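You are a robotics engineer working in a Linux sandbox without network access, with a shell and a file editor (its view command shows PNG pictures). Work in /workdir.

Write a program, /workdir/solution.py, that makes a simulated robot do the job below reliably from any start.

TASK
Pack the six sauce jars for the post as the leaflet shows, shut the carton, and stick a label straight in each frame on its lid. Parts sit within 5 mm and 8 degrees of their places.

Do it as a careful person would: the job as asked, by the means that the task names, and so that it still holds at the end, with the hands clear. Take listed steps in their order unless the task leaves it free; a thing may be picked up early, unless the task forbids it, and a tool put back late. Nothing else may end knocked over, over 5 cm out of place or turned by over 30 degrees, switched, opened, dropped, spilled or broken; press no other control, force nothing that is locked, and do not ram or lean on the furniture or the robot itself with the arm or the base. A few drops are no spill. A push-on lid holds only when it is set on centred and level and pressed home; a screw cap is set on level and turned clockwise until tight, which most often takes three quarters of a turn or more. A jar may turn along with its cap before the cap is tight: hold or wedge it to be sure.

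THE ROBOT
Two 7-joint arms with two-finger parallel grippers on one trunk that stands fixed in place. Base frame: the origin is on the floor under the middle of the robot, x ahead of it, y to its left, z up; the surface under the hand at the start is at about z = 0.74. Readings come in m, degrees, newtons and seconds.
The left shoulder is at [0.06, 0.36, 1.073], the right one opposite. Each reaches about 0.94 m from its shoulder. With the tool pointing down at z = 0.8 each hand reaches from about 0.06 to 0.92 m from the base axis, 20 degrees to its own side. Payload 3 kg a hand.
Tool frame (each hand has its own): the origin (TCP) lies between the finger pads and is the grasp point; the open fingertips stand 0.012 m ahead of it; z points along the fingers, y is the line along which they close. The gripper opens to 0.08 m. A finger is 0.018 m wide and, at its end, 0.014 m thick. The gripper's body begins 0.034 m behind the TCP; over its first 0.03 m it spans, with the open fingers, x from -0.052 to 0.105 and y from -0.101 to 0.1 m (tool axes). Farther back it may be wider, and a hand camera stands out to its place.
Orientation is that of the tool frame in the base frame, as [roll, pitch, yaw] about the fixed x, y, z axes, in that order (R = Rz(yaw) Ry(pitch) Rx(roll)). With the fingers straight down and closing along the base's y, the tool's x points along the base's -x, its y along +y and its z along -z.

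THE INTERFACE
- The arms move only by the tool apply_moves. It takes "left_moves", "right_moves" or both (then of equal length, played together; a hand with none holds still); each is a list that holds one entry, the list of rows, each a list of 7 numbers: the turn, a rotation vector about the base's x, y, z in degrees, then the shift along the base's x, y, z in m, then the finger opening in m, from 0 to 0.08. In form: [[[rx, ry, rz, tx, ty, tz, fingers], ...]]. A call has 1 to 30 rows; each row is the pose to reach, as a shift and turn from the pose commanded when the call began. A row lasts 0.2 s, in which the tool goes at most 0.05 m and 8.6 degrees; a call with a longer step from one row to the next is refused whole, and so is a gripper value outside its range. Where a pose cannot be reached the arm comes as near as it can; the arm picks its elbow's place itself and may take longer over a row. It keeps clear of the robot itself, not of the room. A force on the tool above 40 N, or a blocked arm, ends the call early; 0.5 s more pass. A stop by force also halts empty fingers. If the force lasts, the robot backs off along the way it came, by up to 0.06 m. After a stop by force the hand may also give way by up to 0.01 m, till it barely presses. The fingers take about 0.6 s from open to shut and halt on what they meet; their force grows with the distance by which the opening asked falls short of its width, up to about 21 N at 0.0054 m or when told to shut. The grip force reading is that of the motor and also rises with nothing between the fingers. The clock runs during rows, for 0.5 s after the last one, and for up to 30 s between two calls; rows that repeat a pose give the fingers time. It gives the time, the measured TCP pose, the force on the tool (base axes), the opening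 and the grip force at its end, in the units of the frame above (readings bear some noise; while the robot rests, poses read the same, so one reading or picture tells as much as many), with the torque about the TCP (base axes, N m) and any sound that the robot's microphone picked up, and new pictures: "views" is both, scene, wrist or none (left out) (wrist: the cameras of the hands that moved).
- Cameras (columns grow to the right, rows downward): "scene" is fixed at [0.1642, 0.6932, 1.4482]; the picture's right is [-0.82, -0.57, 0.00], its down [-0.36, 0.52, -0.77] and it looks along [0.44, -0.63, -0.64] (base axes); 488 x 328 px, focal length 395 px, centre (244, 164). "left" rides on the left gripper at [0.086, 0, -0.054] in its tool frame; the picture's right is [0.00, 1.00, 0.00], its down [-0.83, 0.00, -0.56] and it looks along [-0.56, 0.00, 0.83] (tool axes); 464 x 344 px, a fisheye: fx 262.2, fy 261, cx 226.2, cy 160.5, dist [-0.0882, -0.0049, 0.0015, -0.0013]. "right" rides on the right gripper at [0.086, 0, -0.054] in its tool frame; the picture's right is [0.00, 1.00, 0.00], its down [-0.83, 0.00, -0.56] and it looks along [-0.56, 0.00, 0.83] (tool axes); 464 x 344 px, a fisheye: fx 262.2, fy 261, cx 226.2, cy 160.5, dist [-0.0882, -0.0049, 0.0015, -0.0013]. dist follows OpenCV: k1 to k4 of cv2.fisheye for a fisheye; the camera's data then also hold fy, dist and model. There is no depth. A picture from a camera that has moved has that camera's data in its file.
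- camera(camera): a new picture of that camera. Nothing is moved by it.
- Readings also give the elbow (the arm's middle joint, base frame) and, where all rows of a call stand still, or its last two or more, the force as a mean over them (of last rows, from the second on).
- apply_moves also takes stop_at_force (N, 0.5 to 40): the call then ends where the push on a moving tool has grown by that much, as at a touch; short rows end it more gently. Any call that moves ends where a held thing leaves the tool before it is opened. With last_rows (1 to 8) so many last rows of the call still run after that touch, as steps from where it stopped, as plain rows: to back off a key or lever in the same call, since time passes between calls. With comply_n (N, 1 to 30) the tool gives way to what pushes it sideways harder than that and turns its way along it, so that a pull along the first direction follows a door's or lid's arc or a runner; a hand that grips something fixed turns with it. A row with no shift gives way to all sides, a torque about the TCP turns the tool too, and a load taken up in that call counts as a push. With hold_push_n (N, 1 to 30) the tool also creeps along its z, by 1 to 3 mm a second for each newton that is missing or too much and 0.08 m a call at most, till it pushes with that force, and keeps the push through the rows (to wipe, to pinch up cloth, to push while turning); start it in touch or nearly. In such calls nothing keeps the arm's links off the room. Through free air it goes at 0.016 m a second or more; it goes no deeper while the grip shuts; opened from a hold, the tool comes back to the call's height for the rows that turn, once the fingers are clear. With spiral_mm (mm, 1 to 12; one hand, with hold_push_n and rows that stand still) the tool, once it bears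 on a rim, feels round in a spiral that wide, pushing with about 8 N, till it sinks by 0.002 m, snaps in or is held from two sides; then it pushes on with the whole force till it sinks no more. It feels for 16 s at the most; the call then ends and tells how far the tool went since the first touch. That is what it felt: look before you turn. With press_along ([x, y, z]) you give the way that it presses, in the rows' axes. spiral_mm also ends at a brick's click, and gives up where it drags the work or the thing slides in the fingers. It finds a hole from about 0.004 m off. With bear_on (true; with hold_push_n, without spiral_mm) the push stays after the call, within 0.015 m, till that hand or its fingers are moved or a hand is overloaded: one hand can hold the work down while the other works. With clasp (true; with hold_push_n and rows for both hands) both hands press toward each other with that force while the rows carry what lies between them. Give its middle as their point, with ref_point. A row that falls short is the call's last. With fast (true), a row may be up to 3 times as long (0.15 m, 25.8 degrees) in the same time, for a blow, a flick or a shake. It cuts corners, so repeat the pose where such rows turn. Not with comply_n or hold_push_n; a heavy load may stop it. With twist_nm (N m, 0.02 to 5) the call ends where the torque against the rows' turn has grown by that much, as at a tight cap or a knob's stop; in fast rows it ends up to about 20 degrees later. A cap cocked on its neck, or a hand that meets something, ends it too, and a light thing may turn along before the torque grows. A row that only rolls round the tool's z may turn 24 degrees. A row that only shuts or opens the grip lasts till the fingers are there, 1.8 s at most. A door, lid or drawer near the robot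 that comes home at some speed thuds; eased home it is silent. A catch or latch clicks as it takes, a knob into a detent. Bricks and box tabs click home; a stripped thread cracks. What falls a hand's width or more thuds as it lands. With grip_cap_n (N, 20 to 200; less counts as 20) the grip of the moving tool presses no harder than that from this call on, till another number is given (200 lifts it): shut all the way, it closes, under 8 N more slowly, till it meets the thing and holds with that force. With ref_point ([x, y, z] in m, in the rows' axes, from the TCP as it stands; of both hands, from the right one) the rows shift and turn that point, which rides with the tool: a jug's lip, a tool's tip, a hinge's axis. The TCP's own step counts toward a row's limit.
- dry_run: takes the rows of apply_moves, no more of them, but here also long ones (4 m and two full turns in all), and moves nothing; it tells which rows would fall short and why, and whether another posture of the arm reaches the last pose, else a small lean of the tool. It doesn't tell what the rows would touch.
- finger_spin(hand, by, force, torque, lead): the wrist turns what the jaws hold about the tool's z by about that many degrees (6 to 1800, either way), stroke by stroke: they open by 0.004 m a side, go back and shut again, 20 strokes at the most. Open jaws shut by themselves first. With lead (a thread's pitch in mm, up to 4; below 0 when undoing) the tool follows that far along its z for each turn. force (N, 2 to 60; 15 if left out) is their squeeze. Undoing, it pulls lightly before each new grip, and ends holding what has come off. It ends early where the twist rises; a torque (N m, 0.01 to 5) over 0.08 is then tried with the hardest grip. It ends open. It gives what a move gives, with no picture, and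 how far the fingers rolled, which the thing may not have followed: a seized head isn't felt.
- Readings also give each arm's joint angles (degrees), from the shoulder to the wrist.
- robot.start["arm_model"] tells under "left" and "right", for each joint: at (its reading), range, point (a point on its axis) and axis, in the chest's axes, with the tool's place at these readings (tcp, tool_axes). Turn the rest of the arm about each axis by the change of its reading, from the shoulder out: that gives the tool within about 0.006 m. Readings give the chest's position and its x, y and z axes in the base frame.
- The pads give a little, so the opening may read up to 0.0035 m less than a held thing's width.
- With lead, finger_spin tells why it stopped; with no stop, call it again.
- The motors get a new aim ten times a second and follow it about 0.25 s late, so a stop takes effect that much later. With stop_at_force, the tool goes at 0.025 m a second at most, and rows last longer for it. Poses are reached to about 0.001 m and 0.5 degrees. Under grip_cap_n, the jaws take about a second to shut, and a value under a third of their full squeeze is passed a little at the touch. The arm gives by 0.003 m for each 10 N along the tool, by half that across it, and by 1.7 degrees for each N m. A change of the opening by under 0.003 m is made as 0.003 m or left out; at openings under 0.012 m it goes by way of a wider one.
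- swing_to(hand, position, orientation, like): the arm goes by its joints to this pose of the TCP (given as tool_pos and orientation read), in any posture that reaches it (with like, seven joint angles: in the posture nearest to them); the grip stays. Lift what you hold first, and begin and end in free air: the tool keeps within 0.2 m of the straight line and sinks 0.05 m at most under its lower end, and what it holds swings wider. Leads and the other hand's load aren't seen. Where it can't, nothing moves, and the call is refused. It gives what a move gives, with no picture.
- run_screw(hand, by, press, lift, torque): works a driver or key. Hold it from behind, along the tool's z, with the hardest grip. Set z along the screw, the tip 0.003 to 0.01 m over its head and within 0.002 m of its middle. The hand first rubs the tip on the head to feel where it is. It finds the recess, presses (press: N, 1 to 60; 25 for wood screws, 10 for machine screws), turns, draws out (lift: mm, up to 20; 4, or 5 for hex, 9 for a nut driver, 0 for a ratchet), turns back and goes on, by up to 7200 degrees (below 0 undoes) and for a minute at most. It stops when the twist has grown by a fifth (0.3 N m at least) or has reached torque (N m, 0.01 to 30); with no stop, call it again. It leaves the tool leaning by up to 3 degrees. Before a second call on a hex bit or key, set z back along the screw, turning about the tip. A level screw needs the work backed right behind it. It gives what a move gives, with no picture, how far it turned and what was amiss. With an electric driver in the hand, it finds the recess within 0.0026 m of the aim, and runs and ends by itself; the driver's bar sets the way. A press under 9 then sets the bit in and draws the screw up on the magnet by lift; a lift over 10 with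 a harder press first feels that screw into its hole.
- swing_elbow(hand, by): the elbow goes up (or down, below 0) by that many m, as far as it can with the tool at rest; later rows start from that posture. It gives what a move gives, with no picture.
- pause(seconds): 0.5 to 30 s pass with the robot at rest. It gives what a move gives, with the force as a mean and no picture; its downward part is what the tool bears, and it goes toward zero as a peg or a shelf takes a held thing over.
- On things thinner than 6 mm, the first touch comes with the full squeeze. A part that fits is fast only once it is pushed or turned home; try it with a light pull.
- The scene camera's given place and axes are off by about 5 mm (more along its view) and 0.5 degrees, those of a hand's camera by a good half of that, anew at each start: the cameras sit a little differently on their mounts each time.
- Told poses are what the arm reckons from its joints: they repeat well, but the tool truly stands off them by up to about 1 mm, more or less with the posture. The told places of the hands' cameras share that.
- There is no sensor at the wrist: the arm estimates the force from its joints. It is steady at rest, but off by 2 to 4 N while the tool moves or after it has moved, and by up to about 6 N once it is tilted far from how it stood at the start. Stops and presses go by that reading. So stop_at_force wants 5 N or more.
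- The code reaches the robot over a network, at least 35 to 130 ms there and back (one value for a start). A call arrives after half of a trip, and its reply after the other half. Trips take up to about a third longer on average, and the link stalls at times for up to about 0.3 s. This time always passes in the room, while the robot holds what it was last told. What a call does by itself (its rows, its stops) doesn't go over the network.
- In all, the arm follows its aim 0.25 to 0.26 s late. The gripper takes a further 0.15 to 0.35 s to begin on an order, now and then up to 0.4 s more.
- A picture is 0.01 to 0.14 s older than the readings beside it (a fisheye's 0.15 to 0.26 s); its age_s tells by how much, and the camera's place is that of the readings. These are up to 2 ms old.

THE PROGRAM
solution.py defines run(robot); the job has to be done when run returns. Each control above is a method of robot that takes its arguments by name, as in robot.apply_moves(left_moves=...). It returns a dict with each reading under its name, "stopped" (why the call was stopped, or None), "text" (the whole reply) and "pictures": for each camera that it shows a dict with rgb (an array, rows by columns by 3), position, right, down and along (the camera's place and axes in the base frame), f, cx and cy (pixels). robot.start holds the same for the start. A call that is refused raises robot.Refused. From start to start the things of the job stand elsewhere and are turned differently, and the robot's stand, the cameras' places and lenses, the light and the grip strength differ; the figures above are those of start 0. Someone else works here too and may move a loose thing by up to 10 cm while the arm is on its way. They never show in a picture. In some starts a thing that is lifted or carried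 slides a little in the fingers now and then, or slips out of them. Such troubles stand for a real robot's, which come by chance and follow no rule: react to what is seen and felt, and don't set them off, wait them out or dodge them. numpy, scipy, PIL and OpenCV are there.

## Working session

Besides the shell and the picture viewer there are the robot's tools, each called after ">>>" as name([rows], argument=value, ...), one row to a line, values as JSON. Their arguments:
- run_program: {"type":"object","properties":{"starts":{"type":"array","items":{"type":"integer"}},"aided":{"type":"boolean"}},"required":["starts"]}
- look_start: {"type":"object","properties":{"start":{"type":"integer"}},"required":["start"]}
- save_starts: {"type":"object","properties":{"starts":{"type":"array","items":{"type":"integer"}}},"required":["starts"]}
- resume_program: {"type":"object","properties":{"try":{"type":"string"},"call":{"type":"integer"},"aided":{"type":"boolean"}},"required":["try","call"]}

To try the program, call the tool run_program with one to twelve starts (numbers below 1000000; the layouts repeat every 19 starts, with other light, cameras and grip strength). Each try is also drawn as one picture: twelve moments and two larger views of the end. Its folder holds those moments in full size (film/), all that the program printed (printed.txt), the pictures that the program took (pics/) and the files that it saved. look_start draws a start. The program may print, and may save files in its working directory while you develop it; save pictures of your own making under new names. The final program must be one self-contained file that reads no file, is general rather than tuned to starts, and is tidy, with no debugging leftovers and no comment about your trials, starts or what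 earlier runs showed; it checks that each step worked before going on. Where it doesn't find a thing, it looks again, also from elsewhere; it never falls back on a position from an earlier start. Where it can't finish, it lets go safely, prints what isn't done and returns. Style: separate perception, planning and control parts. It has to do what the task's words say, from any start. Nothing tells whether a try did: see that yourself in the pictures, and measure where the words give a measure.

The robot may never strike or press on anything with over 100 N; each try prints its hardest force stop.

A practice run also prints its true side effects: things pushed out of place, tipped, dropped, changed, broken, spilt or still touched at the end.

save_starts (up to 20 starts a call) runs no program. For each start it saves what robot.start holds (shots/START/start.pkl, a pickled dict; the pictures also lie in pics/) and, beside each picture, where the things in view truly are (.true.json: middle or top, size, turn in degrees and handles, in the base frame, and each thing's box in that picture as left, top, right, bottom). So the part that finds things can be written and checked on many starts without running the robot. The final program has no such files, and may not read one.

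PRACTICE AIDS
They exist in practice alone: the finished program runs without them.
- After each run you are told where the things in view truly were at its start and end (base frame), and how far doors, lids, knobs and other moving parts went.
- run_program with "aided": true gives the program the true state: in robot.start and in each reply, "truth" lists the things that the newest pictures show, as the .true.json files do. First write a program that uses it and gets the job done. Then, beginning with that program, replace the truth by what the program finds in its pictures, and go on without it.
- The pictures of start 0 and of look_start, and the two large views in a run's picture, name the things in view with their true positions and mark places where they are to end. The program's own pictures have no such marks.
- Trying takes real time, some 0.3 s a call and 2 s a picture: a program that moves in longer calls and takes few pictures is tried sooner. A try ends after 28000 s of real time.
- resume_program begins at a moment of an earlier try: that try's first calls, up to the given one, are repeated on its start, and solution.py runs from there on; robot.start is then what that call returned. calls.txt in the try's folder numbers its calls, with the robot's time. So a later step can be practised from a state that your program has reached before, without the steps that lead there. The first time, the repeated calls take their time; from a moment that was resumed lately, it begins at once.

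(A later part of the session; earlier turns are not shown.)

```bash
cd /workdir/dev; ls; wc -l p*.py tail.py; cat build.sh; cat p0_geom.py p1_view.py
```

```text
base.py
build.sh
d0.py
e1.py
e2.py
e3.py
e4.py
e5.py
e6.py
e7.py
e8.py
ed.py
env.py
held.py
mont.py
p0_geom.py
p1_view.py
p2_things.py
p2b_bench.py
p3_plan.py
p4_control.py
p5_job.py
see.py
show.py
sv.py
t1.py
t10.py
t11.py
t2.py
t3.py
t4.py
t5.py
t6.py
t7.py
t8.py
t9.py
tail.py
tools.py
tr.sh
x_control.py
   80 p0_geom.py
  457 p1_view.py
  175 p2_things.py
  163 p2b_bench.py
  347 p3_plan.py
  106 p4_control.py
  342 p5_job.py
   92 tail.py
 1762 total
#!/bin/bash
cd /workdir
cat dev/p0_geom.py dev/p1_view.py dev/p2_things.py dev/p2b_bench.py dev/p3_plan.py dev/p4_control.py dev/p5_job.py > tmp/sol.py
for f in "$@"; do cat dev/$f.py >> tmp/sol.py; done
python3 -c "compile(open('tmp/sol.py').read(),'s','exec')" && cp tmp/sol.py solution.py && wc -l solution.py
import contextlib
import copy
import itertools
from dataclasses import dataclass

import cv2
import numpy as np
from scipy import ndimage
from scipy.spatial.transform import Rotation

# ---------------------------------------------------------------------------
# Geometry: poses are 4 x 4 matrices, lengths are in m, angles in degrees
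# ---------------------------------------------------------------------------

MM = 0.001
X, Y, Z = np.eye(3)
DOWN = np.diag([-1.0, 1.0, -1.0, 1.0])      # fingers down, hand camera looking ahead


def shift(x=0.0, y=0.0, z=0.0):
    pose = np.eye(4)
    pose[:3, 3] = x, y, z
    return pose


def turn(axis, degrees):
    pose = np.eye(4)
    pose[:3, :3] = Rotation.from_rotvec(np.asarray(axis) * degrees, degrees=True).as_matrix()
    return pose


def upright(x, y, z, yaw=0.0):
    return shift(x, y, z) @ turn(Z, yaw)


def raised(pose, height):
    return shift(z=height) @ pose


def inverse(pose):
    out = np.eye(4)
    out[:3, :3] = pose[:3, :3].T
    out[:3, 3] = -pose[:3, :3].T @ pose[:3, 3]
    return out


def apply(pose, points):
    return np.asarray(points) @ pose[:3, :3].T + pose[:3, 3]


def nudged(pose, twist):
    """The pose after a small shift and turn (radians), both in its own axes."""
    step = shift(*twist[:3])
    step[:3, :3] = Rotation.from_rotvec(twist[3:]).as_matrix()
    return pose @ step


def twist_of(pose):
    return np.r_[pose[:3, 3], Rotation.from_matrix(pose[:3, :3]).as_rotvec()]


def yaw_of(pose):
    return np.degrees(np.arctan2(pose[1, 0] - pose[0, 1], pose[0, 0] + pose[1, 1]))


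def lean_of(pose):
    return np.degrees(np.arccos(np.clip(pose[2, 2], -1, 1)))


def wrap(degrees, period=360.0):
    return (degrees + period / 2) % period - period / 2


def unit(vectors):
    return vectors / np.maximum(np.linalg.norm(vectors, axis=-1, keepdims=True), 1e-12)


def flat_distance(a, b):
    return float(np.linalg.norm(a[:2, 3] - b[:2, 3]))

# ---------------------------------------------------------------------------
# Perception 1: pictures, and fitting models of known things to their edges
# ---------------------------------------------------------------------------

def hand_blocks(opening, margin=0.0):
    """The gripper as boxes (middle, half size) in the tool frame."""
    blocks = [((0, 0, -70 * MM), (31 * MM, 104 * MM, 36 * MM))]
    for side in (-1, 1):
        y = opening / 2
        blocks.append(((0, side * (y + 7 * MM), 1 * MM), (9 * MM, 7.5 * MM, 11 * MM)))
        blocks.append(((0, side * (y + 12 * MM), -15 * MM), (10.5 * MM, 10 * MM, 7 * MM)))
        blocks.append(((0, side * (y + 16 * MM), -28 * MM), (10.5 * MM, 11 * MM, 7 * MM)))
    return [(np.array(middle), np.array(half) + margin) for middle, half in blocks]


def crosses_box(eye, points, middle, half):
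    """Which of the sight lines from the eye to the points pass through a box."""
    way = points - eye
    way = np.where(np.abs(way) < 1e-9, 1e-9, way)
    low, high = (middle - half - eye) / way, (middle + half - eye) / way
    enter, leave = np.minimum(low, high).max(axis=-1), np.maximum(low, high).min(axis=-1)
    return (enter < leave) & (enter < 1) & (leave > 0)


def crosses_drum(eye, points, radius, bottom, top):
    """Which of the sight lines pass through a cylinder round the z axis."""
    way = points - eye
    a = np.maximum((way[..., :2] ** 2).sum(axis=-1), 1e-12)
    b = way[..., :2] @ eye[:2]
    root = np.sqrt(np.maximum(b * b - a * (eye[:2] @ eye[:2] - radius ** 2), 0))
    rise = np.where(np.abs(way[..., 2]) < 1e-9, 1e-9, way[..., 2])
    low, high = (bottom - eye[2]) / rise, (top - eye[2]) / rise
    enter = np.maximum((-b - root) / a, np.minimum(low, high))
    leave = np.minimum((-b + root) / a, np.maximum(low, high))
    return (enter < leave) & (enter < 1) & (leave > 0)


class Correction:
    """How far a hand camera truly sits from its told place, and how far it may."""

    def __init__(self, freedom):
        self.pose, self.freedom = np.eye(4), freedom


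class View:
    """One picture of a hand camera, balanced so that the bench is grey."""

    LENS_RADIUS = 252
    TINTS = {"light": (0.30, 0.45, 0.25), "brown": (1, 0, -1), "gold": (0.3, 0.9, -1.2),
             "red": (1, -1, 0), "pink": (1.3, -1.4, 0.1), "mauve": (0.9, -1.95, 1.05),
             "yellow": (0.3, 1.0, -0.6), "dark": (-0.30, -0.45, -0.25)}
    HUES = {"brown": ((0.30, -0.35), (0.10, 0.14)), "gold": ((0.21, -0.85), (0.14, 0.35)),
            "red": ((1.10, -0.15), (0.60, 0.30)), "pink": ((0.27, 0.05), (0.14, 0.09)),
            "white": ((0.02, -0.02), (0.15, 0.15))}     # middle and width of log(r/g), log(b/g)

    def __init__(self, picture, tool, opening, mount):
        axes = np.column_stack([picture["right"], picture["down"], picture["along"]])
        self.told = shift(*picture["position"])
        self.told[:3, :3] = Rotation.from_matrix(axes).as_matrix()
        self.tool, self.opening = tool, opening
        self.mount, self.stance = mount, Correction(ARM_SPREAD)     # for all its pictures, and for this one
        self.in_the_way = []                                        # the other hand, if it is in the picture
        self.focal = np.array([picture["f"], picture.get("fy", picture["f"])])
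        self.centre = np.array([picture["cx"], picture["cy"]]) - 0.5
        self.bend = np.r_[1.0, picture.get("dist", np.zeros(4))]
        raw = picture["rgb"].astype(np.float32)
        self.size = raw.shape[1::-1]
        self.grid = np.stack(np.meshgrid(*map(np.arange, self.size)), axis=-1).astype(float)
        self.open = self._open_pixels()
        self.rgb = raw / self._bench_colour(raw)
        self.layers = {}

    @property
    def pose(self):
        return self.told @ self.mount.pose @ self.stance.pose

    @property
    def eye(self):
        return self.pose[:3, 3]

    def _open_pixels(self):
        """Pixels inside the lens circle that do not show the hand itself."""
        coarse = self.grid[::2, ::2]
        to_tool = inverse(self.tool)
        eye, far = apply(to_tool, self.eye), apply(to_tool, self.eye + self.rays(coarse))
        free = np.linalg.norm(coarse - self.centre, axis=-1) < self.LENS_RADIUS
        for middle, half in hand_blocks(self.opening, 2.5 * MM):
            free &= ~crosses_box(eye, far, middle, half)
        free[[0, -1], :] = free[:, [0, -1]] = False
        return cv2.resize(free.astype(np.uint8), self.size, interpolation=cv2.INTER_NEAREST) > 0

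    def _bench_colour(self, raw):
        """The bench is the bluest of the large, fairly bright areas."""
        pixels = cv2.blur(raw, (5, 5))[self.open][::7] + 1
        pixels = pixels[pixels.sum(axis=1) > 0.7 * np.median(pixels.sum(axis=1))]
        warmth = pixels[:, 0] / pixels[:, 2]
        low, high = np.percentile(warmth, [4, 22])
        return np.median(pixels[(warmth >= low) & (warmth <= high)], axis=0).astype(np.float32)

    def layer(self, tint):
        if tint not in self.layers:
            self.layers[tint] = self.rgb @ np.float32(self.TINTS[tint])
        return self.layers[tint]

    def likeness(self, hue):
        """How well each pixel matches a hue (0 to 1); white also has to be lighter than the bench."""
        if ("hue", hue) not in self.layers:
            logs = np.log(cv2.GaussianBlur(self.rgb, (0, 0), 0.8) + 0.03)
            middle, width = np.float32(self.HUES[hue])
            match = 1 / (1 + (((logs[..., ::2] - logs[..., 1:2] - middle) / width) ** 2).sum(axis=-1) ** 2)
            if hue == "white":
                match = np.clip(logs[..., 1] / 0.5, -0.5, match)
            self.layers["hue", hue] = match
        return self.layers["hue", hue]

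    def project(self, points):
        local = apply(inverse(self.pose), points)
        across = np.maximum(np.hypot(local[..., 0], local[..., 1]), 1e-9)
        angle = np.minimum(np.arctan2(across, local[..., 2]), 1.5)
        radius = angle * np.polyval(self.bend[::-1], angle ** 2)
        return self.centre + self.focal * local[..., :2] * (radius / across)[..., None]

    def rays(self, pixels):
        flat = (np.asarray(pixels, float) - self.centre) / self.focal
        radius = np.maximum(np.linalg.norm(flat, axis=-1), 1e-9)
        angles = np.linspace(0, 1.5, 300)
        angle = np.interp(radius, angles * np.polyval(self.bend[::-1], angles ** 2), angles)
        local = np.concatenate([flat * (np.sin(angle) / radius)[..., None], np.cos(angle)[..., None]], axis=-1)
        return local @ self.pose[:3, :3].T

    def onto_level(self, pixels, z):
        rays = self.rays(pixels)
        return self.eye + rays * ((z - self.eye[2]) / np.minimum(rays[..., 2:], -1e-3))

    def shows(self, pixels):
        column = np.clip(np.rint(pixels[..., 0]).astype(int), 0, self.size[0] - 1)
        row = np.clip(np.rint(pixels[..., 1]).astype(int), 0, self.size[1] - 1)
        return self.open[row, column]

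    @staticmethod
    def sample(layer, pixels):
        return ndimage.map_coordinates(layer, [pixels[..., 1], pixels[..., 0]], order=1, mode="nearest")


def span(low, high, step):
    return np.linspace(low, high, 1 + int(np.ceil(abs(high - low) / step)))


def round_about(radius, count=24):
    angles = np.linspace(0, 2 * np.pi, count, endpoint=False)
    return radius * np.column_stack([np.cos(angles), np.sin(angles)])


def area(x_range, y_range, step=6.0):
    return np.array(list(itertools.product(span(*x_range, step), span(*y_range, step))))


def border(half_x, half_y, step=6.0):
    points = area((-half_x, half_x), (-half_y, half_y), step)
    return points[(np.abs(points) > np.array([half_x, half_y]) - 0.01).any(axis=1)]


class Shape:
    """A model of a thing; its methods take mm, with the origin under the thing's middle.

    Marks lie along its edges. Each has a place, the edge's direction, a direction towards
    the side on which its tint is stronger, and the radius of the rod whose outline it is.
    Patches say where a hue is expected (or not, with a weight below zero).
    Boxes and drums block the sight; the points on their tops keep the hands away.
    """

    def __init__(self, name, period, soft_width=None, held_tint=None):
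        self.name, self.period = name, period       # it looks the same when turned by period
        self.soft_width = soft_width                # its free width between the fingers, if it gives
        self.held_tint = held_tint                  # if its edges look different in the hand's shadow
        self.guesses = [np.eye(4)]                  # poses that a match of its patches may stand for
        self.fallen = None                          # a shape with the patches of its look when it lies on its side
        self.points, self.tangents, self.inward, self.tops = np.zeros((4, 0, 3))
        self.radii, self.tints = np.zeros(0), np.zeros(0, dtype="U12")
        self.boxes, self.drums, self.patches = [], [], []

    def marks(self, points, tangents, inward, tint, rod=0.0):
        count = len(points)
        self.points = np.vstack([self.points, points * MM])
        self.tangents = np.vstack([self.tangents, np.broadcast_to(tangents, (count, 3))])
        self.inward = np.vstack([self.inward, np.broadcast_to(inward, (count, 3))])
        self.radii = np.r_[self.radii, np.full(count, rod * MM)]
        self.tints = np.r_[self.tints, [tint] * count]

    def line(self, start, end, inward, tint, count, rod=0.0):
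        start, end = np.array(start, float), np.array(end, float)
        shares = (np.arange(count)[:, None] + 1.0) / (count + 1)
        self.marks(start + shares * (end - start), unit(end - start), inward, tint, rod)

    def rectangle(self, half_x, half_y, z, tint, counts, sense=1, x=0.0, y=0.0):
        for side in (-1, 1):
            self.line((x - half_x, y + side * half_y, z), (x + half_x, y + side * half_y, z),
                      -sense * side * Y, tint, counts[0])
            self.line((x + side * half_x, y - half_y, z), (x + side * half_x, y + half_y, z),
                      -sense * side * X, tint, counts[1])

    def circle(self, radius, z, tint, count, sense=1, y=0.0, rod=0.0, inward=None):
        outward = np.column_stack([round_about(1.0, count), np.zeros(count)])
        self.marks(outward * radius + (0, y, z), np.cross(Z, outward),
                   -sense * outward if inward is None else inward, tint, rod)

    def include(self, other, offset):
        """Take over the marks of another shape."""
        for index in range(len(other.points)):
            self.marks(other.points[[index]] / MM + offset, other.tangents[index], other.inward[index],
                       other.tints[index], other.radii[index] / MM)

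    def patch(self, hue, weight, z, *points):
        self.patches.append((hue, weight, z * MM, np.vstack(points) * MM))

    def top(self, points, z):
        self.tops = np.vstack([self.tops, np.column_stack([points, np.broadcast_to(z, len(points))]) * MM])

    def box(self, x_range, y_range, z_range):
        low, high = np.array([x_range, y_range, z_range], float).T * MM
        self.boxes.append(((low + high) / 2, np.abs(high - low) / 2))
        self.top(area(x_range, y_range), z_range[1])

    def drum(self, radius, bottom, top):
        self.drums.append((radius * MM, bottom * MM, top * MM))

    def squeezed(self, opening):
        """Its look in a grip along y."""
        factor = min(opening / (self.soft_width * MM), 1.0) if self.soft_width else 1.0
        look, scale = copy.copy(self), np.array([1, factor, 1])
        look.points, look.tangents = self.points * scale, unit(self.tangents * scale)
        look.boxes = [(middle * scale, half * scale) for middle, half in self.boxes]
        look.drums = [(radius * factor, bottom, top) for radius, bottom, top in self.drums]
        look.tints = np.full(len(self.tints), self.held_tint) if self.held_tint else self.tints
        return look

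    def blocks(self, eye, points, margin):
        hidden = np.zeros(points.shape[:-1], bool)
        for middle, half in self.boxes:
            hidden |= crosses_box(eye, points, middle, np.maximum(half + margin, 1e-5))
        for radius, bottom, top in self.drums:
            hidden |= crosses_drum(eye, points, radius + margin, bottom - margin, top + margin)
        return hidden


class Thing:
    """A shape at a pose, with how well the pictures bore that pose out (0 to 1)."""

    def __init__(self, shape, pose):
        self.shape, self.look, self.pose = shape, shape, pose
        self.support, self.marks_seen = 0.0, 0

    @property
    def place(self):
        return self.pose[:3, 3]

    def hides(self, eye, points, margin):
        to_local = inverse(self.pose)
        return self.look.blocks(apply(to_local, eye), apply(to_local, points), margin)

    def outline(self, view, others=()):
        """The marks in sight: their places, pixels, picture normals and tints."""
        shape, axes = self.look, self.pose[:3, :3]
        points, tangents = apply(self.pose, shape.points), shape.tangents @ axes.T
        sight = unit(points - view.eye)
        across = np.cross(tangents, points - view.eye)
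        miss = np.maximum(np.linalg.norm(across, axis=1), 1e-9)         # by which each edge passes the eye
        broad = (miss > 0.3 * np.linalg.norm(points - view.eye, axis=1)) & (miss > 1.2 * np.abs(shape.radii))
        across = unit(across)
        facing = (across * (shape.inward @ axes.T)).sum(axis=1)
        across *= np.where(shape.radii != 0, np.sign(shape.radii), np.sign(facing))[:, None]
        points = points - across * (miss * np.tan(np.arcsin(np.minimum(np.abs(shape.radii) / miss, 0.9))))[:, None]
        pixels = view.project(points)
        along = unit(view.project(points + tangents * MM) - pixels)
        normals = np.column_stack([-along[:, 1], along[:, 0]])
        normals *= np.sign(((view.project(points + across * MM) - pixels) * normals).sum(axis=1))[:, None]
        seen = broad & view.shows(pixels) & ((np.abs(facing) > 0.1) | (shape.radii != 0))
        seen &= ~self.hides(view.eye, points, -0.3 * MM)
        beside = points - 0.4 * MM * across       # these tints do not show against the thing's own faces
        seen &= ~np.isin(shape.tints, ("brown", "gold")) | ~self.hides(view.eye, 2 * beside - view.eye, 0)
        for other in {*others, *view.in_the_way}:
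            if other is not self and np.linalg.norm(other.place - self.place) < 0.3:
                seen &= ~other.hides(view.eye, points - 2 * MM * sight, 1.0 * MM)
        return points[seen], pixels[seen], normals[seen], shape.tints[seen]


def edge_profiles(view, pixels, normals, tints, reach):
    """How strongly each mark's edge shows at offsets along its normal."""
    offsets = np.arange(-reach - 1.0, reach + 1.01, 0.5)
    along = np.column_stack([normals[:, 1], -normals[:, 0]])
    spots = (pixels[:, None, None] + offsets[:, None, None] * normals[:, None, None]
             + np.array([-1.0, 0.0, 1.0])[:, None] * along[:, None, None])
    light = view.sample(view.layer("light"), spots).mean(axis=2)
    strength = np.zeros((len(pixels), len(offsets) - 2))
    for tint in np.unique(tints):
        rows = tints == tint
        for name in tint.split("|"):
            if name == "line":
                profile = light[rows]
                padded = np.pad(profile, ((0, 0), (3, 3)), mode="edge")
                value = (np.minimum(padded[:, :-6], padded[:, 6:]) - profile)[:, 1:-1] * 2
            else:
                profile = view.sample(view.layer(name), spots[rows]).mean(axis=2)
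                value = profile[:, 2:] - profile[:, :-2]
            strength[rows] = np.maximum(strength[rows], value)
    return offsets[1:-1], strength / (light.mean(axis=1, keepdims=True) + 0.3)


def find_edges(view, pixels, normals, tints, reach):
    """For each mark: the offset in pixels to its edge, and a weight from 0 to 1."""
    offsets, strength = edge_profiles(view, pixels, normals, tints, reach)
    left, middle, right = strength[:, :-2], strength[:, 1:-1], strength[:, 2:]
    peaks = np.where((middle >= left) & (middle > right), middle, 0)
    best = np.argmax(np.sqrt(peaks) * np.exp(-0.5 * (offsets[1:-1] / reach) ** 2), axis=1)
    rows = np.arange(len(pixels))
    a, b, c = left[rows, best], middle[rows, best], right[rows, best]
    offset = offsets[1:-1][best] + 0.5 * np.clip((c - a) / np.maximum(2 * (2 * b - a - c), 1e-6), -0.5, 0.5)
    return offset, np.clip((peaks[rows, best] - 0.015) / 0.045, 0, 1)


def edge_equations(thing, view, others, reach):
    """Offsets of the edges, weights, and their rates with the thing's and the camera's twist."""
    points, pixels, normals, tints = thing.outline(view, others)
    if len(points) == 0:
        return np.zeros(0), np.zeros(0), np.zeros((0, 6)), np.zeros((0, 6))
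    offset, weight = find_edges(view, pixels, normals, tints, reach)
    rate = np.column_stack([((view.project(points + axis * 1e-4) - pixels) * normals).sum(axis=1) / 1e-4
                            for axis in (X, Y, Z)])

    def by_twist(pose):
        return np.hstack([rate @ pose[:3, :3], np.cross(points - pose[:3, 3], rate) @ pose[:3, :3]])

    return offset, weight, by_twist(thing.pose), -by_twist(view.pose)


def spread(x, y, z, roll, pitch, yaw):
    """How far a pose may stray, in mm and degrees about its own axes."""
    return np.maximum(np.r_[np.array([x, y, z]) * MM, np.radians([roll, pitch, yaw])], 1e-6)


def in_own_axes(freedom, pose):
    """A spread in the axes of a thing at a pose, from that in the axes round it."""
    return (freedom.reshape(2, 3) @ np.abs(pose[:3, :3])).ravel()


ON_BENCH = spread(30, 30, 0, 0, 0, 20)
MOUNT_SPREAD = spread(3, 3, 3, 0.3, 0.3, 0.3)
ARM_SPREAD = spread(0.3, 0.3, 0.3, 0.04, 0.04, 0.04)
OTHER_ARM_SPREAD = spread(1.5, 1.5, 1.5, 0.2, 0.2, 0.2)
EDGE_NOISE = 1.0        # pixels; generous, since neighbouring marks err alike


def fit(things, views, freedom=ON_BENCH, others=(), reaches=(6, 4, 3, 2, 1.5, 1.5), mounts=()):
    """Move the things (and the given camera mounts) until their edges match the pictures."""
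    corrections = [*mounts, *(view.stance for view in views)]
    bodies = [*things, *corrections]
    homes = [thing.pose for thing in things] + [np.eye(4)] * len(corrections)
    spreads = np.array(np.broadcast_to(freedom, (len(things), 6)))
    spreads[[thing.shape.period == 0 for thing in things], 5] = 1e-6
    spreads = np.concatenate([spreads.ravel(), *(correction.freedom for correction in corrections)])
    for reach in reaches:
        strayed = np.concatenate([twist_of(inverse(home) @ body.pose) for home, body in zip(homes, bodies)])
        matrix, pull = np.diag(spreads ** -2.0), -strayed / spreads ** 2
        agreed, seen = np.zeros((2, len(things)))
        for view, (index, thing) in itertools.product(views, enumerate(things)):
            offset, weight, by_thing, by_camera = edge_equations(thing, view, [*things, *others], reach)
            agreed[index] += ((weight > 0.2) & (np.abs(offset) < 1.0)).sum()
            seen[index] += len(offset)
            rows = np.zeros((len(offset), len(bodies), 6))
            rows[:, index] = by_thing
            rows[:, [body in (view.mount, view.stance) for body in bodies]] = by_camera[:, None]
            rows = rows.reshape(len(offset), len(spreads))
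            weight = weight / (1 + (offset / (0.45 * reach)) ** 2) / EDGE_NOISE ** 2
            matrix += rows.T @ (rows * weight[:, None])
            pull += rows.T @ (offset * weight)
        for body, step in zip(bodies, np.linalg.solve(matrix, pull).reshape(-1, 6)):
            body.pose = nudged(body.pose, step)
    for thing, good, count in zip(things, agreed, seen):
        thing.support, thing.marks_seen = good / max(count, 1), int(count)


def evidence(thing, pose, views):
    """How many of a thing's marks would lie near edges if it had this pose."""
    trial, total = copy.copy(thing), 0.0
    trial.pose = pose
    for view in views:
        _, pixels, normals, tints = trial.outline(view)
        if len(pixels):
            offset, weight = find_edges(view, pixels, normals, tints, 4)
            total += (weight * np.exp(-(offset / 3) ** 2)).sum()
    return total


def fit_from(guesses, things, views, freedom, others):
    """Fit things, the first one from the best of several guesses at its pose. The first guess is favoured."""
    thing, homes = things[0], [body.pose for body in things[1:]]

    def attempt(guess, bonus=0):
        for body, pose in zip(things, [guess, *homes]):
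            body.pose = pose
        fit(things, views, freedom, others)
        return (thing.marks_seen * (thing.support - 0.3) + bonus,
                [(body.pose, body.support, body.marks_seen) for body in things])

    results = [attempt(guesses[0], 5)]
    if thing.support < 0.88 and thing.marks_seen:
        least = 0.7 * evidence(thing, thing.pose, views)
        ranked = sorted(((evidence(thing, guess, views), guess) for guess in guesses[1:]), key=lambda pair: -pair[0])
        results += [attempt(guess) for score, guess in ranked[:3] if score > least]
    for body, outcome in zip(things, max(results, key=lambda result: result[0])[1]):
        body.pose, body.support, body.marks_seen = outcome


class Survey:
    """Searches a part of the bench for things, by where their hues lie in all the given views."""

    CELL = 3 * MM
    UNSEEN = 0.2        # likeness given to cells that no view shows

    def __init__(self, views, low, high):
        self.views, self.low, self.maps = views, np.array(low, float), {}
        self.grid = np.stack(np.meshgrid(*(np.arange(a, b, self.CELL) for a, b in zip(low, high)),
                                         indexing="ij"), axis=-1)

    def level(self, hue, z):
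        """The mean likeness to a hue at a height; near views count most."""
        if (hue, round(z, 4)) not in self.maps:
            points = np.dstack([self.grid, np.full(self.grid.shape[:2], z)])
            weights = np.full(self.grid.shape[:2], 0.1)
            total = weights * self.UNSEEN
            for view in self.views:
                pixels = view.project(points).astype(np.float32)
                weight = view.shows(pixels) / ((points - view.eye) ** 2).sum(axis=-1)
                total += weight * cv2.remap(view.likeness(hue), pixels, None, cv2.INTER_LINEAR)
                weights += weight
            self.maps[hue, round(z, 4)] = np.float32(total / weights)
        return self.maps[hue, round(z, 4)]

    def scores(self, shape, z, yaw):
        total = 0.0
        for hue, weight, height, points in shape.patches:
            cells = np.rint(points @ turn(Z, yaw)[:2, :2].T / self.CELL).astype(int)
            half = np.abs(cells).max()
            kernel = np.zeros((2 * half + 1, 2 * half + 1), np.float32)
            np.add.at(kernel, tuple((cells + half).T), weight / len(cells))
            total = total + cv2.filter2D(self.level(hue, z + height), -1, kernel, borderType=cv2.BORDER_REPLICATE)
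        return total

    def candidates(self, shape, z, count, yaws=None):
        """The likeliest poses, best first, each with its score."""
        yaws = np.arange(0.0, max(shape.period, 1.0), 5.0) if yaws is None else yaws
        stack = np.array([self.scores(shape, z, yaw) for yaw in yaws])
        best = stack.max(axis=0)
        peaks = np.argwhere(best == ndimage.maximum_filter(best, size=13))
        peaks = sorted(map(tuple, peaks), key=lambda cell: -best[cell])[:count]
        return [(best[cell], upright(*self.grid[cell], z, yaws[np.argmax(stack[(slice(None), *cell)])]))
                for cell in peaks]
```

```bash
cd /workdir/dev; cat p2_things.py
```

```text
# ---------------------------------------------------------------------------
# Perception 2: the things of this job (x runs along a thing, y away from its front)
# ---------------------------------------------------------------------------

BENCH = 0.74
BENCH_AREA = (0.14, -0.56), (1.06, 0.62)


def carton_shape():
    shape = Shape("carton", 180)
    shape.rectangle(96, 65, 46, "light|brown", (22, 16))
    shape.rectangle(93, 62, 46, "light|brown", (22, 16), sense=-1)
    shape.rectangle(100, 69, 24, "brown", (12, 8))
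    shape.rectangle(100, 69, 0, "brown", (12, 8))
    for side in (-1, 1):
        shape.box((-96, 96), (side * 62, side * 65), (0, 46))
        shape.box((side * 93, side * 96), (-65, 65), (0, 46))
        shape.box((-100, 100), (side * 65, side * 69), (0, 24))
        shape.box((side * 96, side * 100), (-69, 69), (0, 24))
    shape.patch("brown", 0.5, 42, border(94, 63))
    shape.patch("brown", 0.5, 12, border(96, 65))
    shape.patch("brown", -0.5, 46, border(107, 76))
    shape.patch("brown", -0.3, 0, border(109, 78))
    return shape


def pad_shape():
    shape = Shape("foam pad", 180, soft_width=33.3, held_tint="light|dark")
    shape.rectangle(86, 60, 10, "light", (20, 14))
    for y in (-31, 31):
        shape.circle(14, 10, "light", 14, sense=-1, y=y)
    shape.box((-86, 86), (-60, 60), (0, 10))
    shape.patch("white", 0.6, 10, border(79, 53))
    shape.patch("white", -0.6, 10, border(93, 67))
    shape.patch("white", 0.3, 10, round_about(21) + (0, 31), round_about(21) - (0, 31))
    shape.patch("white", -0.3, 8, round_about(6) + (0, 31), round_about(6) - (0, 31))
    return shape


def divider_shape(name, half):
    shape = Shape(name, 180)
    for side in (-1, 1):
        shape.line((-half, side * 1.5, 34), (half, side * 1.5, 34), -side * Y, "light|brown", int(half / 3.5))
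        shape.line((-half, side * 1.5, 0), (half, side * 1.5, 0), Z, "brown", int(half / 7))
        for face in (-1.5, 1.5):
            shape.line((side * half, face, 0), (side * half, face, 34), unit(-side * X - face / 1.5 * Y), "brown", 10)
        for z, inward in ((0, Z), (34, -Z)):
            shape.line((side * half, -1.5, z), (side * half, 1.5, z), unit(inward - side * X), "brown", 3)
    shape.box((-half, half), (-1.5, 1.5), (0, 34))
    for z in (10, 26):
        shape.patch("brown", 0.5, z, area((4 - half, half - 4), (0, 0)))
    shape.patch("brown", -0.5, 42, area((-half, half), (0, 0)))
    shape.patch("brown", -0.5, 18, *(area((side * (half + 5), side * (half + 11)), (0, 0)) for side in (-1, 1)))
    return shape


def rack_shape():
    """The block in whose slots the dividers stand; it is known by them."""
    shape = Shape("rack", 360)
    for divider, offset in RACK_SLOTS:
        shape.include(divider, offset)
    shape.box((-35, 35), (-60, 60), (0, 17))
    shape.patch("brown", 0.3, 15, area((-28, 28), (-54, 54)))
    shape.patch("brown", 0.4, 26, area((-60, -40), (-42, 0), 42), area((40, 60), (-42, 0), 42))
    shape.patch("brown", 0.4, 26, area((-88, -44), (42, 42)), area((44, 88), (42, 42)))
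    shape.patch("brown", -0.6, 26, area((-92, -70), (-42, 0), 21), area((70, 92), (-42, 0), 21),
                area((-104, -100), (36, 48)), area((100, 104), (36, 48)))
    shape.patch("brown", -0.5, 15, area((-80, 80), (72, 72)), area((-60, 60), (-72, -72)))
    shape.guesses = [turn(Z, half) @ shift(x * MM) for half in (0, 180) for x in (-18, 0, 18)]
    return shape


def on_its_side(radius, height):
    """A shape for the patches of a round thing that lies with its top towards x."""
    shape = Shape("fallen", 360)
    shape.guesses = [shift((x - height / 2) * MM, 0, radius * MM) @ turn(Y, 90) for x in (0, -6, 6)]
    return shape


def sleeve_shape():
    shape = Shape("net sleeve", 0, soft_width=53)
    shape.circle(25, 46.3, "pink|mauve", 28, rod=1.8)
    shape.circle(25, 46.3, "pink|mauve", 28, rod=-1.8)
    shape.circle(26.8, 1.5, "pink|mauve", 20)
    shape.drum(24.5, 0, 43)
    shape.top(round_about(26.5, 30), 48)
    shape.patch("pink", 1.0, 46, round_about(25, 40))
    shape.patch("pink", -0.5, 46, round_about(34, 40))
    shape.patch("pink", -0.3, 46, round_about(15))
    shape.fallen = on_its_side(26.5, 48)
    for y in (0, 15, 24):
        z = 26.5 + np.sqrt(25 ** 2 - y ** 2)
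        shape.fallen.patch("pink", 0.4, z, area((-22, 22), (-y, y), 44))
        shape.fallen.patch("pink", -0.2, z, area((-32, 32), (-y, y), 64))
    return shape


def jar_shape():
    shape = Shape("sauce jar", 0)
    shape.circle(21.2, 69.5, "gold", 32)
    shape.circle(21.5, 59.2, "yellow", 24, inward=Z)
    for z in (40, 1.8):
        shape.circle(22, z, "red", 24, inward=Z)
    for side in (-1, 1):
        shape.line((0, 0, 58), (0, 0, 70), X, "gold", 2, rod=side * 21.3)
        shape.line((0, 0, 40), (0, 0, 58), X, "red", 3, rod=side * 22)
    shape.drum(22.1, 1, 56)
    shape.drum(21.2, 56, 69)
    shape.top(np.vstack([round_about(22), round_about(12, 12)]), 70)
    shape.patch("gold", 1.0, 68, round_about(16), round_about(8, 12))
    shape.patch("gold", -0.7, 70, round_about(31))
    shape.fallen = on_its_side(22, 70)
    shape.fallen.patch("gold", 0.4, 42, area((27, 33), (-9, 9)))
    shape.fallen.patch("red", 0.6, 42, area((9, 20), (-9, 9)), area((-31, -24), (-9, 9)))
    shape.fallen.patch("red", -0.4, 42, area((-15, 0), (-9, 9)))
    return shape


def lid_shape():
    shape = Shape("lid", 180)
    shape.rectangle(100, 69, 67, "light|brown", (22, 16))
    shape.rectangle(100, 69, 0, "brown", (14, 10))
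    for side in (-1, 1):
        shape.rectangle(32, 48.75, 67, "line", (6, 9), x=side * 55)
        shape.line((0, -36, 96.5), (0, 36, 96.5), X, "red", 8, rod=side * 5)
    shape.box((-100, 100), (-69, 69), (0, 67))
    shape.box((-4, 4), (-47, 47), (92.5, 100.5))
    shape.patch("brown", 0.6, 66, border(93, 62))
    shape.patch("brown", -0.6, 67, border(108, 77))
    shape.patch("red", 0.6, 96, area((0, 0), (-36, 36)))
    return shape


def label_shape(name, hue):
    shape = Shape(name, 180, held_tint="light|dark|red")
    shape.rectangle(25, 40, 0, "light" if hue == "white" else "red", (10, 16))
    shape.box((-25, 25), (-40, 40), (-0.2, 0))
    shape.patch(hue, 1.0, 0, border(20, 35))
    shape.patch(hue, -0.8, 0, border(31, 46))
    return shape


def feeder_shape():
    """The dark block on which the labels wait; the origin is midway between them."""
    shape = Shape("label feeder", 360)
    for label, offset in FEEDER_SPOTS:
        shape.include(label, offset)
    shape.box((-76, 76), (-13, 50), (0, 85))
    shape.patch("red", 0.7, 86, border(20, 35) + (40, 0))
    shape.patch("red", -0.5, 86, border(31, 46) + (40, 0))
    shape.patch("white", 0.4, 86, border(20, 35) - (40, 0))
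    shape.patch("white", -0.6, 85, area((-9, 9), (-8, 40)), area((-66, 66), (45, 45)))
    return shape


def leaflet_shape():
    """A sheet leaning back from its lower edge, known by the two lowest drawings."""
    shape = Shape("leaflet", 360)
    back, rise = np.cos(np.radians(60)), np.sin(np.radians(60))
    for up, left, right in ((38, -140, -70), (60, -140, -125), (22, 56, 144), (78, 56, 144)):
        shape.patch("brown", 0.25, up * rise, area((left, right), (up * back,) * 2))
    shape.patch("red", 0.25, 50 * rise, area((118, 134), (50 * back,) * 2))
    shape.patch("brown", -0.6, 50 * rise, *(area(xs, (50 * back,) * 2) for xs in ((-195, -160), (-45, 40), (160, 195))))
    sheet = area((-212, 212), (0, 310), 8)
    shape.top(sheet * (1, back), sheet[:, 1] * rise + 4)
    return shape


LONG, SHORT = divider_shape("long divider", 92), divider_shape("short divider", 61)
FRAGILE, ADDRESS = label_shape("fragile label", "red"), label_shape("address label", "white")
RACK_SLOTS = (LONG, (0, 42, 7)), (SHORT, (0, 0, 7)), (SHORT, (0, -42, 7))
FEEDER_SPOTS = (FRAGILE, (40, 0, 86)), (ADDRESS, (-40, 0, 86))
CARTON, PAD, SLEEVE, JAR, LID = carton_shape(), pad_shape(), sleeve_shape(), jar_shape(), lid_shape()
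RACK, FEEDER, LEAFLET = rack_shape(), feeder_shape(), leaflet_shape()
```

```bash
cd /workdir/dev; cat p2b_bench.py
```

```text
# ---------------------------------------------------------------------------
# Perception 3: what stands where
# ---------------------------------------------------------------------------

class Setback(Exception):
    """A step went wrong in a way that another try may mend."""


class Unfinished(Exception):
    """The job cannot be finished."""


SURE = 0.55         # share of a thing's marks that must lie on edges for it to count as seen
FEW_MARKS = 12
WIDE_FIT = (12, 8, 5, 3, 2, 1.5, 1.5)
PINCHED = spread(3, 0.4, 3, 0.3, 3, 0.4)


def is_seen(thing):
    return thing.support >= SURE and thing.marks_seen >= FEW_MARKS


def facing_away(pose):
    """Of a pose and its half turn, the one whose y axis points away from the robot or to its right."""
    return pose if abs(wrap(yaw_of(pose) + 110)) < 90 else pose @ turn(Z, 180)


def hand_as_thing(tool, opening):
    """A hand that blocks the other camera's sight."""
    shape = Shape("hand", 360)
    shape.boxes = hand_blocks(opening) + [(np.array([80, 0, -70]) * MM, np.array([30, 20, 32]) * MM)]
    return Thing(shape, tool)


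class Bench:
    """The things in their last seen poses. A packed thing keeps its pose in the parcel's frame."""

    CENSUS = (LID, 1), (CARTON, 1), (PAD, 1), (RACK, 1), (FEEDER, 1), (LEAFLET, 1), (SLEEVE, 6), (JAR, 6)

    def __init__(self):
        self.things, self.packed = [], {}
        self.parcel = None      # the carton, and its lid once it is shut
        self.spots = []         # where parts stood, and may stand again

    def one(self, shape):
        return next(thing for thing in self.things if thing.shape is shape)

    def loose(self, shape):
        return [thing for thing in self.things if thing.shape is shape and thing not in self.packed]

    def besides(self, *excluded):
        return [thing for thing in self.things if thing not in excluded]

    def mark_packed(self, thing):
        if thing.shape is LID:
            self.things, self.packed, self.parcel = self.besides(self.parcel, *self.packed), {}, thing
        else:
            self.packed[thing] = inverse(self.parcel.pose) @ thing.pose

    def _accept(self, thing, before):
        """Keep a newly fitted pose if the pictures bear it out; returns whether they do."""
        if not is_seen(thing):
            thing.pose = before
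        elif thing in self.packed:
            self.mark_packed(thing)
        for part, offset in self.packed.items():
            part.pose = self.parcel.pose @ offset
        return is_seen(thing)

    def taken(self, place, seeker=None):
        """Whether a place lies within a thing that is already known."""
        for thing in self.besides(seeker, *self.packed):
            half = {LID: (110, 80), CARTON: (110, 80), SLEEVE: (25, 25), JAR: (25, 25), LONG: (92, 12), SHORT: (61, 12)}
            if (np.abs(apply(inverse(thing.pose), place)[:2]) < np.array(half.get(thing.shape, 0)) * MM).all():
                return True
        return False

    def _best_matches(self, survey, shape, pattern, z, count, seeker=None):
        """Things of a shape where a pattern of hues fits best, ranked by hues and edges together."""
        found = [(score, pose) for score, pose in survey.candidates(pattern, z, count + 30)
                 if not self.taken(pose[:3, 3], seeker)][:count + 2]
        ranked = []
        for score, pose in found:
            guesses = [Thing(shape, pose @ guess) for guess in pattern.guesses]
            for thing in guesses:
                fit([thing], survey.views, in_own_axes(ON_BENCH, thing.pose), self.besides(seeker))
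            best = max(guesses, key=lambda thing: thing.support)
            ranked.append((score + 0.5 * best.support, best))
        return [thing for _, thing in sorted(ranked, key=lambda pair: -pair[0])[:count]]

    def take_stock(self, views):
        """Find everything in pictures of the whole bench; returns the things that remain doubtful."""
        self.things = []
        survey = Survey(views, *BENCH_AREA)
        for shape, count in self.CENSUS:
            if shape is LEAFLET:
                self.things.append(Thing(shape, survey.candidates(shape, BENCH, 1, np.arange(-150.0, -29, 3))[0][1]))
            else:
                self.things += self._best_matches(survey, shape, shape, BENCH, count)
            if shape is PAD:
                fit(self.things, views, mounts=list({view.mount: None for view in views}))
                survey = Survey(views, *BENCH_AREA)
        doubtful = [thing for thing in self.things if thing.shape is not LEAFLET and not is_seen(thing)]
        self.parcel = self.one(CARTON)
        for thing in self.parcel, self.one(LID):
            thing.pose = facing_away(thing.pose)
        self.spots = [thing.pose for thing in self.things if thing.shape in (PAD, SLEEVE, JAR)]
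        for holder, slots in (RACK, RACK_SLOTS), (FEEDER, FEEDER_SPOTS):
            self.things += [Thing(shape, self.one(holder).pose @ shift(*np.array(offset) * MM))
                            for shape, offset in slots]
        return doubtful

    def confirm(self, thing, views):
        """Refine a thing's pose; if the pictures do not bear it out, leave it as it was."""
        before = thing.pose
        guesses = [shift(x * MM, y * MM) @ before for x, y in itertools.product((0, -4, 4, -8, 8), repeat=2)]
        fit_from(guesses, [thing], views, in_own_axes(ON_BENCH, before), self.things)
        return self._accept(thing, before)

    def search(self, thing, views, radius):
        """Look for a thing, upright or fallen, within a radius of its last place; its front stays on the same side."""
        shape, before, middle = thing.shape, thing.pose, thing.place[:2]
        survey = Survey(views, np.maximum(middle - radius, BENCH_AREA[0]), np.minimum(middle + radius, BENCH_AREA[1]))
        ways = [(shape, BENCH), (shape.fallen, BENCH)] if shape.fallen else [(shape, thing.place[2])]
        matches = [match for pattern, z in ways for match in self._best_matches(survey, shape, pattern, z, 1, thing)]
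        match = max(filter(is_seen, matches), key=lambda match: match.support, default=None)
        if match is None:
            return False
        flipped = shape.period == 180 and match.pose[:3, 0] @ before[:3, 0] < 0
        thing.pose, thing.support, thing.marks_seen = match.pose @ turn(Z, 180 * flipped), match.support, match.marks_seen
        return self._accept(thing, before)

    def fit_pair(self, thing, base, views, guesses, freedom):
        """Fit a thing together with what it goes into; returns whether the thing is seen."""
        before = thing.pose, base.pose
        fit_from(guesses, [thing, base], views, [freedom, spread(3, 3, 0, 0, 0, 2)], self.things)
        self._accept(base, before[1])
        return self._accept(thing, before[0])

    def fit_held(self, thing, base, views, tool, pinch):
        """A held thing can only slide and swing between the finger pads, from the pose in which it was pinched."""
        x, _, z, _, swing, _ = twist_of(inverse(tool) @ thing.pose @ inverse(pinch))
        guesses = [tool @ shift(x + along * MM, 0, z + out * MM) @ turn(Y, np.degrees(swing) + more) @ pinch
                   for out, along, more in itertools.product((0, 3, 6, 9), (0, -4, 4), (0, -3, 3, -7, 7, -12, 12))]
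        return self.fit_pair(thing, base, views, guesses, in_own_axes(PINCHED, pinch))

    def fit_seated(self, thing, base, views):
        """A thing that was let go at its seat may stand higher there, or be caught by one end."""
        half, heights = thing.shape.tops[:, 0].max(), (0, 4, 9, 15, 22, 32)
        guesses = [thing.pose @ shift(z=(left + right) / 2 * MM) @ turn(Y, np.degrees((left - right) * MM / 2 / half))
                   for left, right in itertools.product(heights, heights)]
        return self.fit_pair(thing, base, views, guesses, spread(2, 2, 1.5, 1.5, 1.5, 1.5))

    def review(self, views, place):
        """Refine the loose things round a place; returns those that are gone from the pictures."""
        missing = []
        for thing in self.besides(*self.packed):
            if thing.shape in (CARTON, LID, PAD, SLEEVE, JAR) and 0 < np.linalg.norm(thing.place - place) < 0.2:
                if not self.confirm(thing, views) and thing.marks_seen > 40 and thing.support < 0.3:
                    missing.append(thing)
        return missing
```

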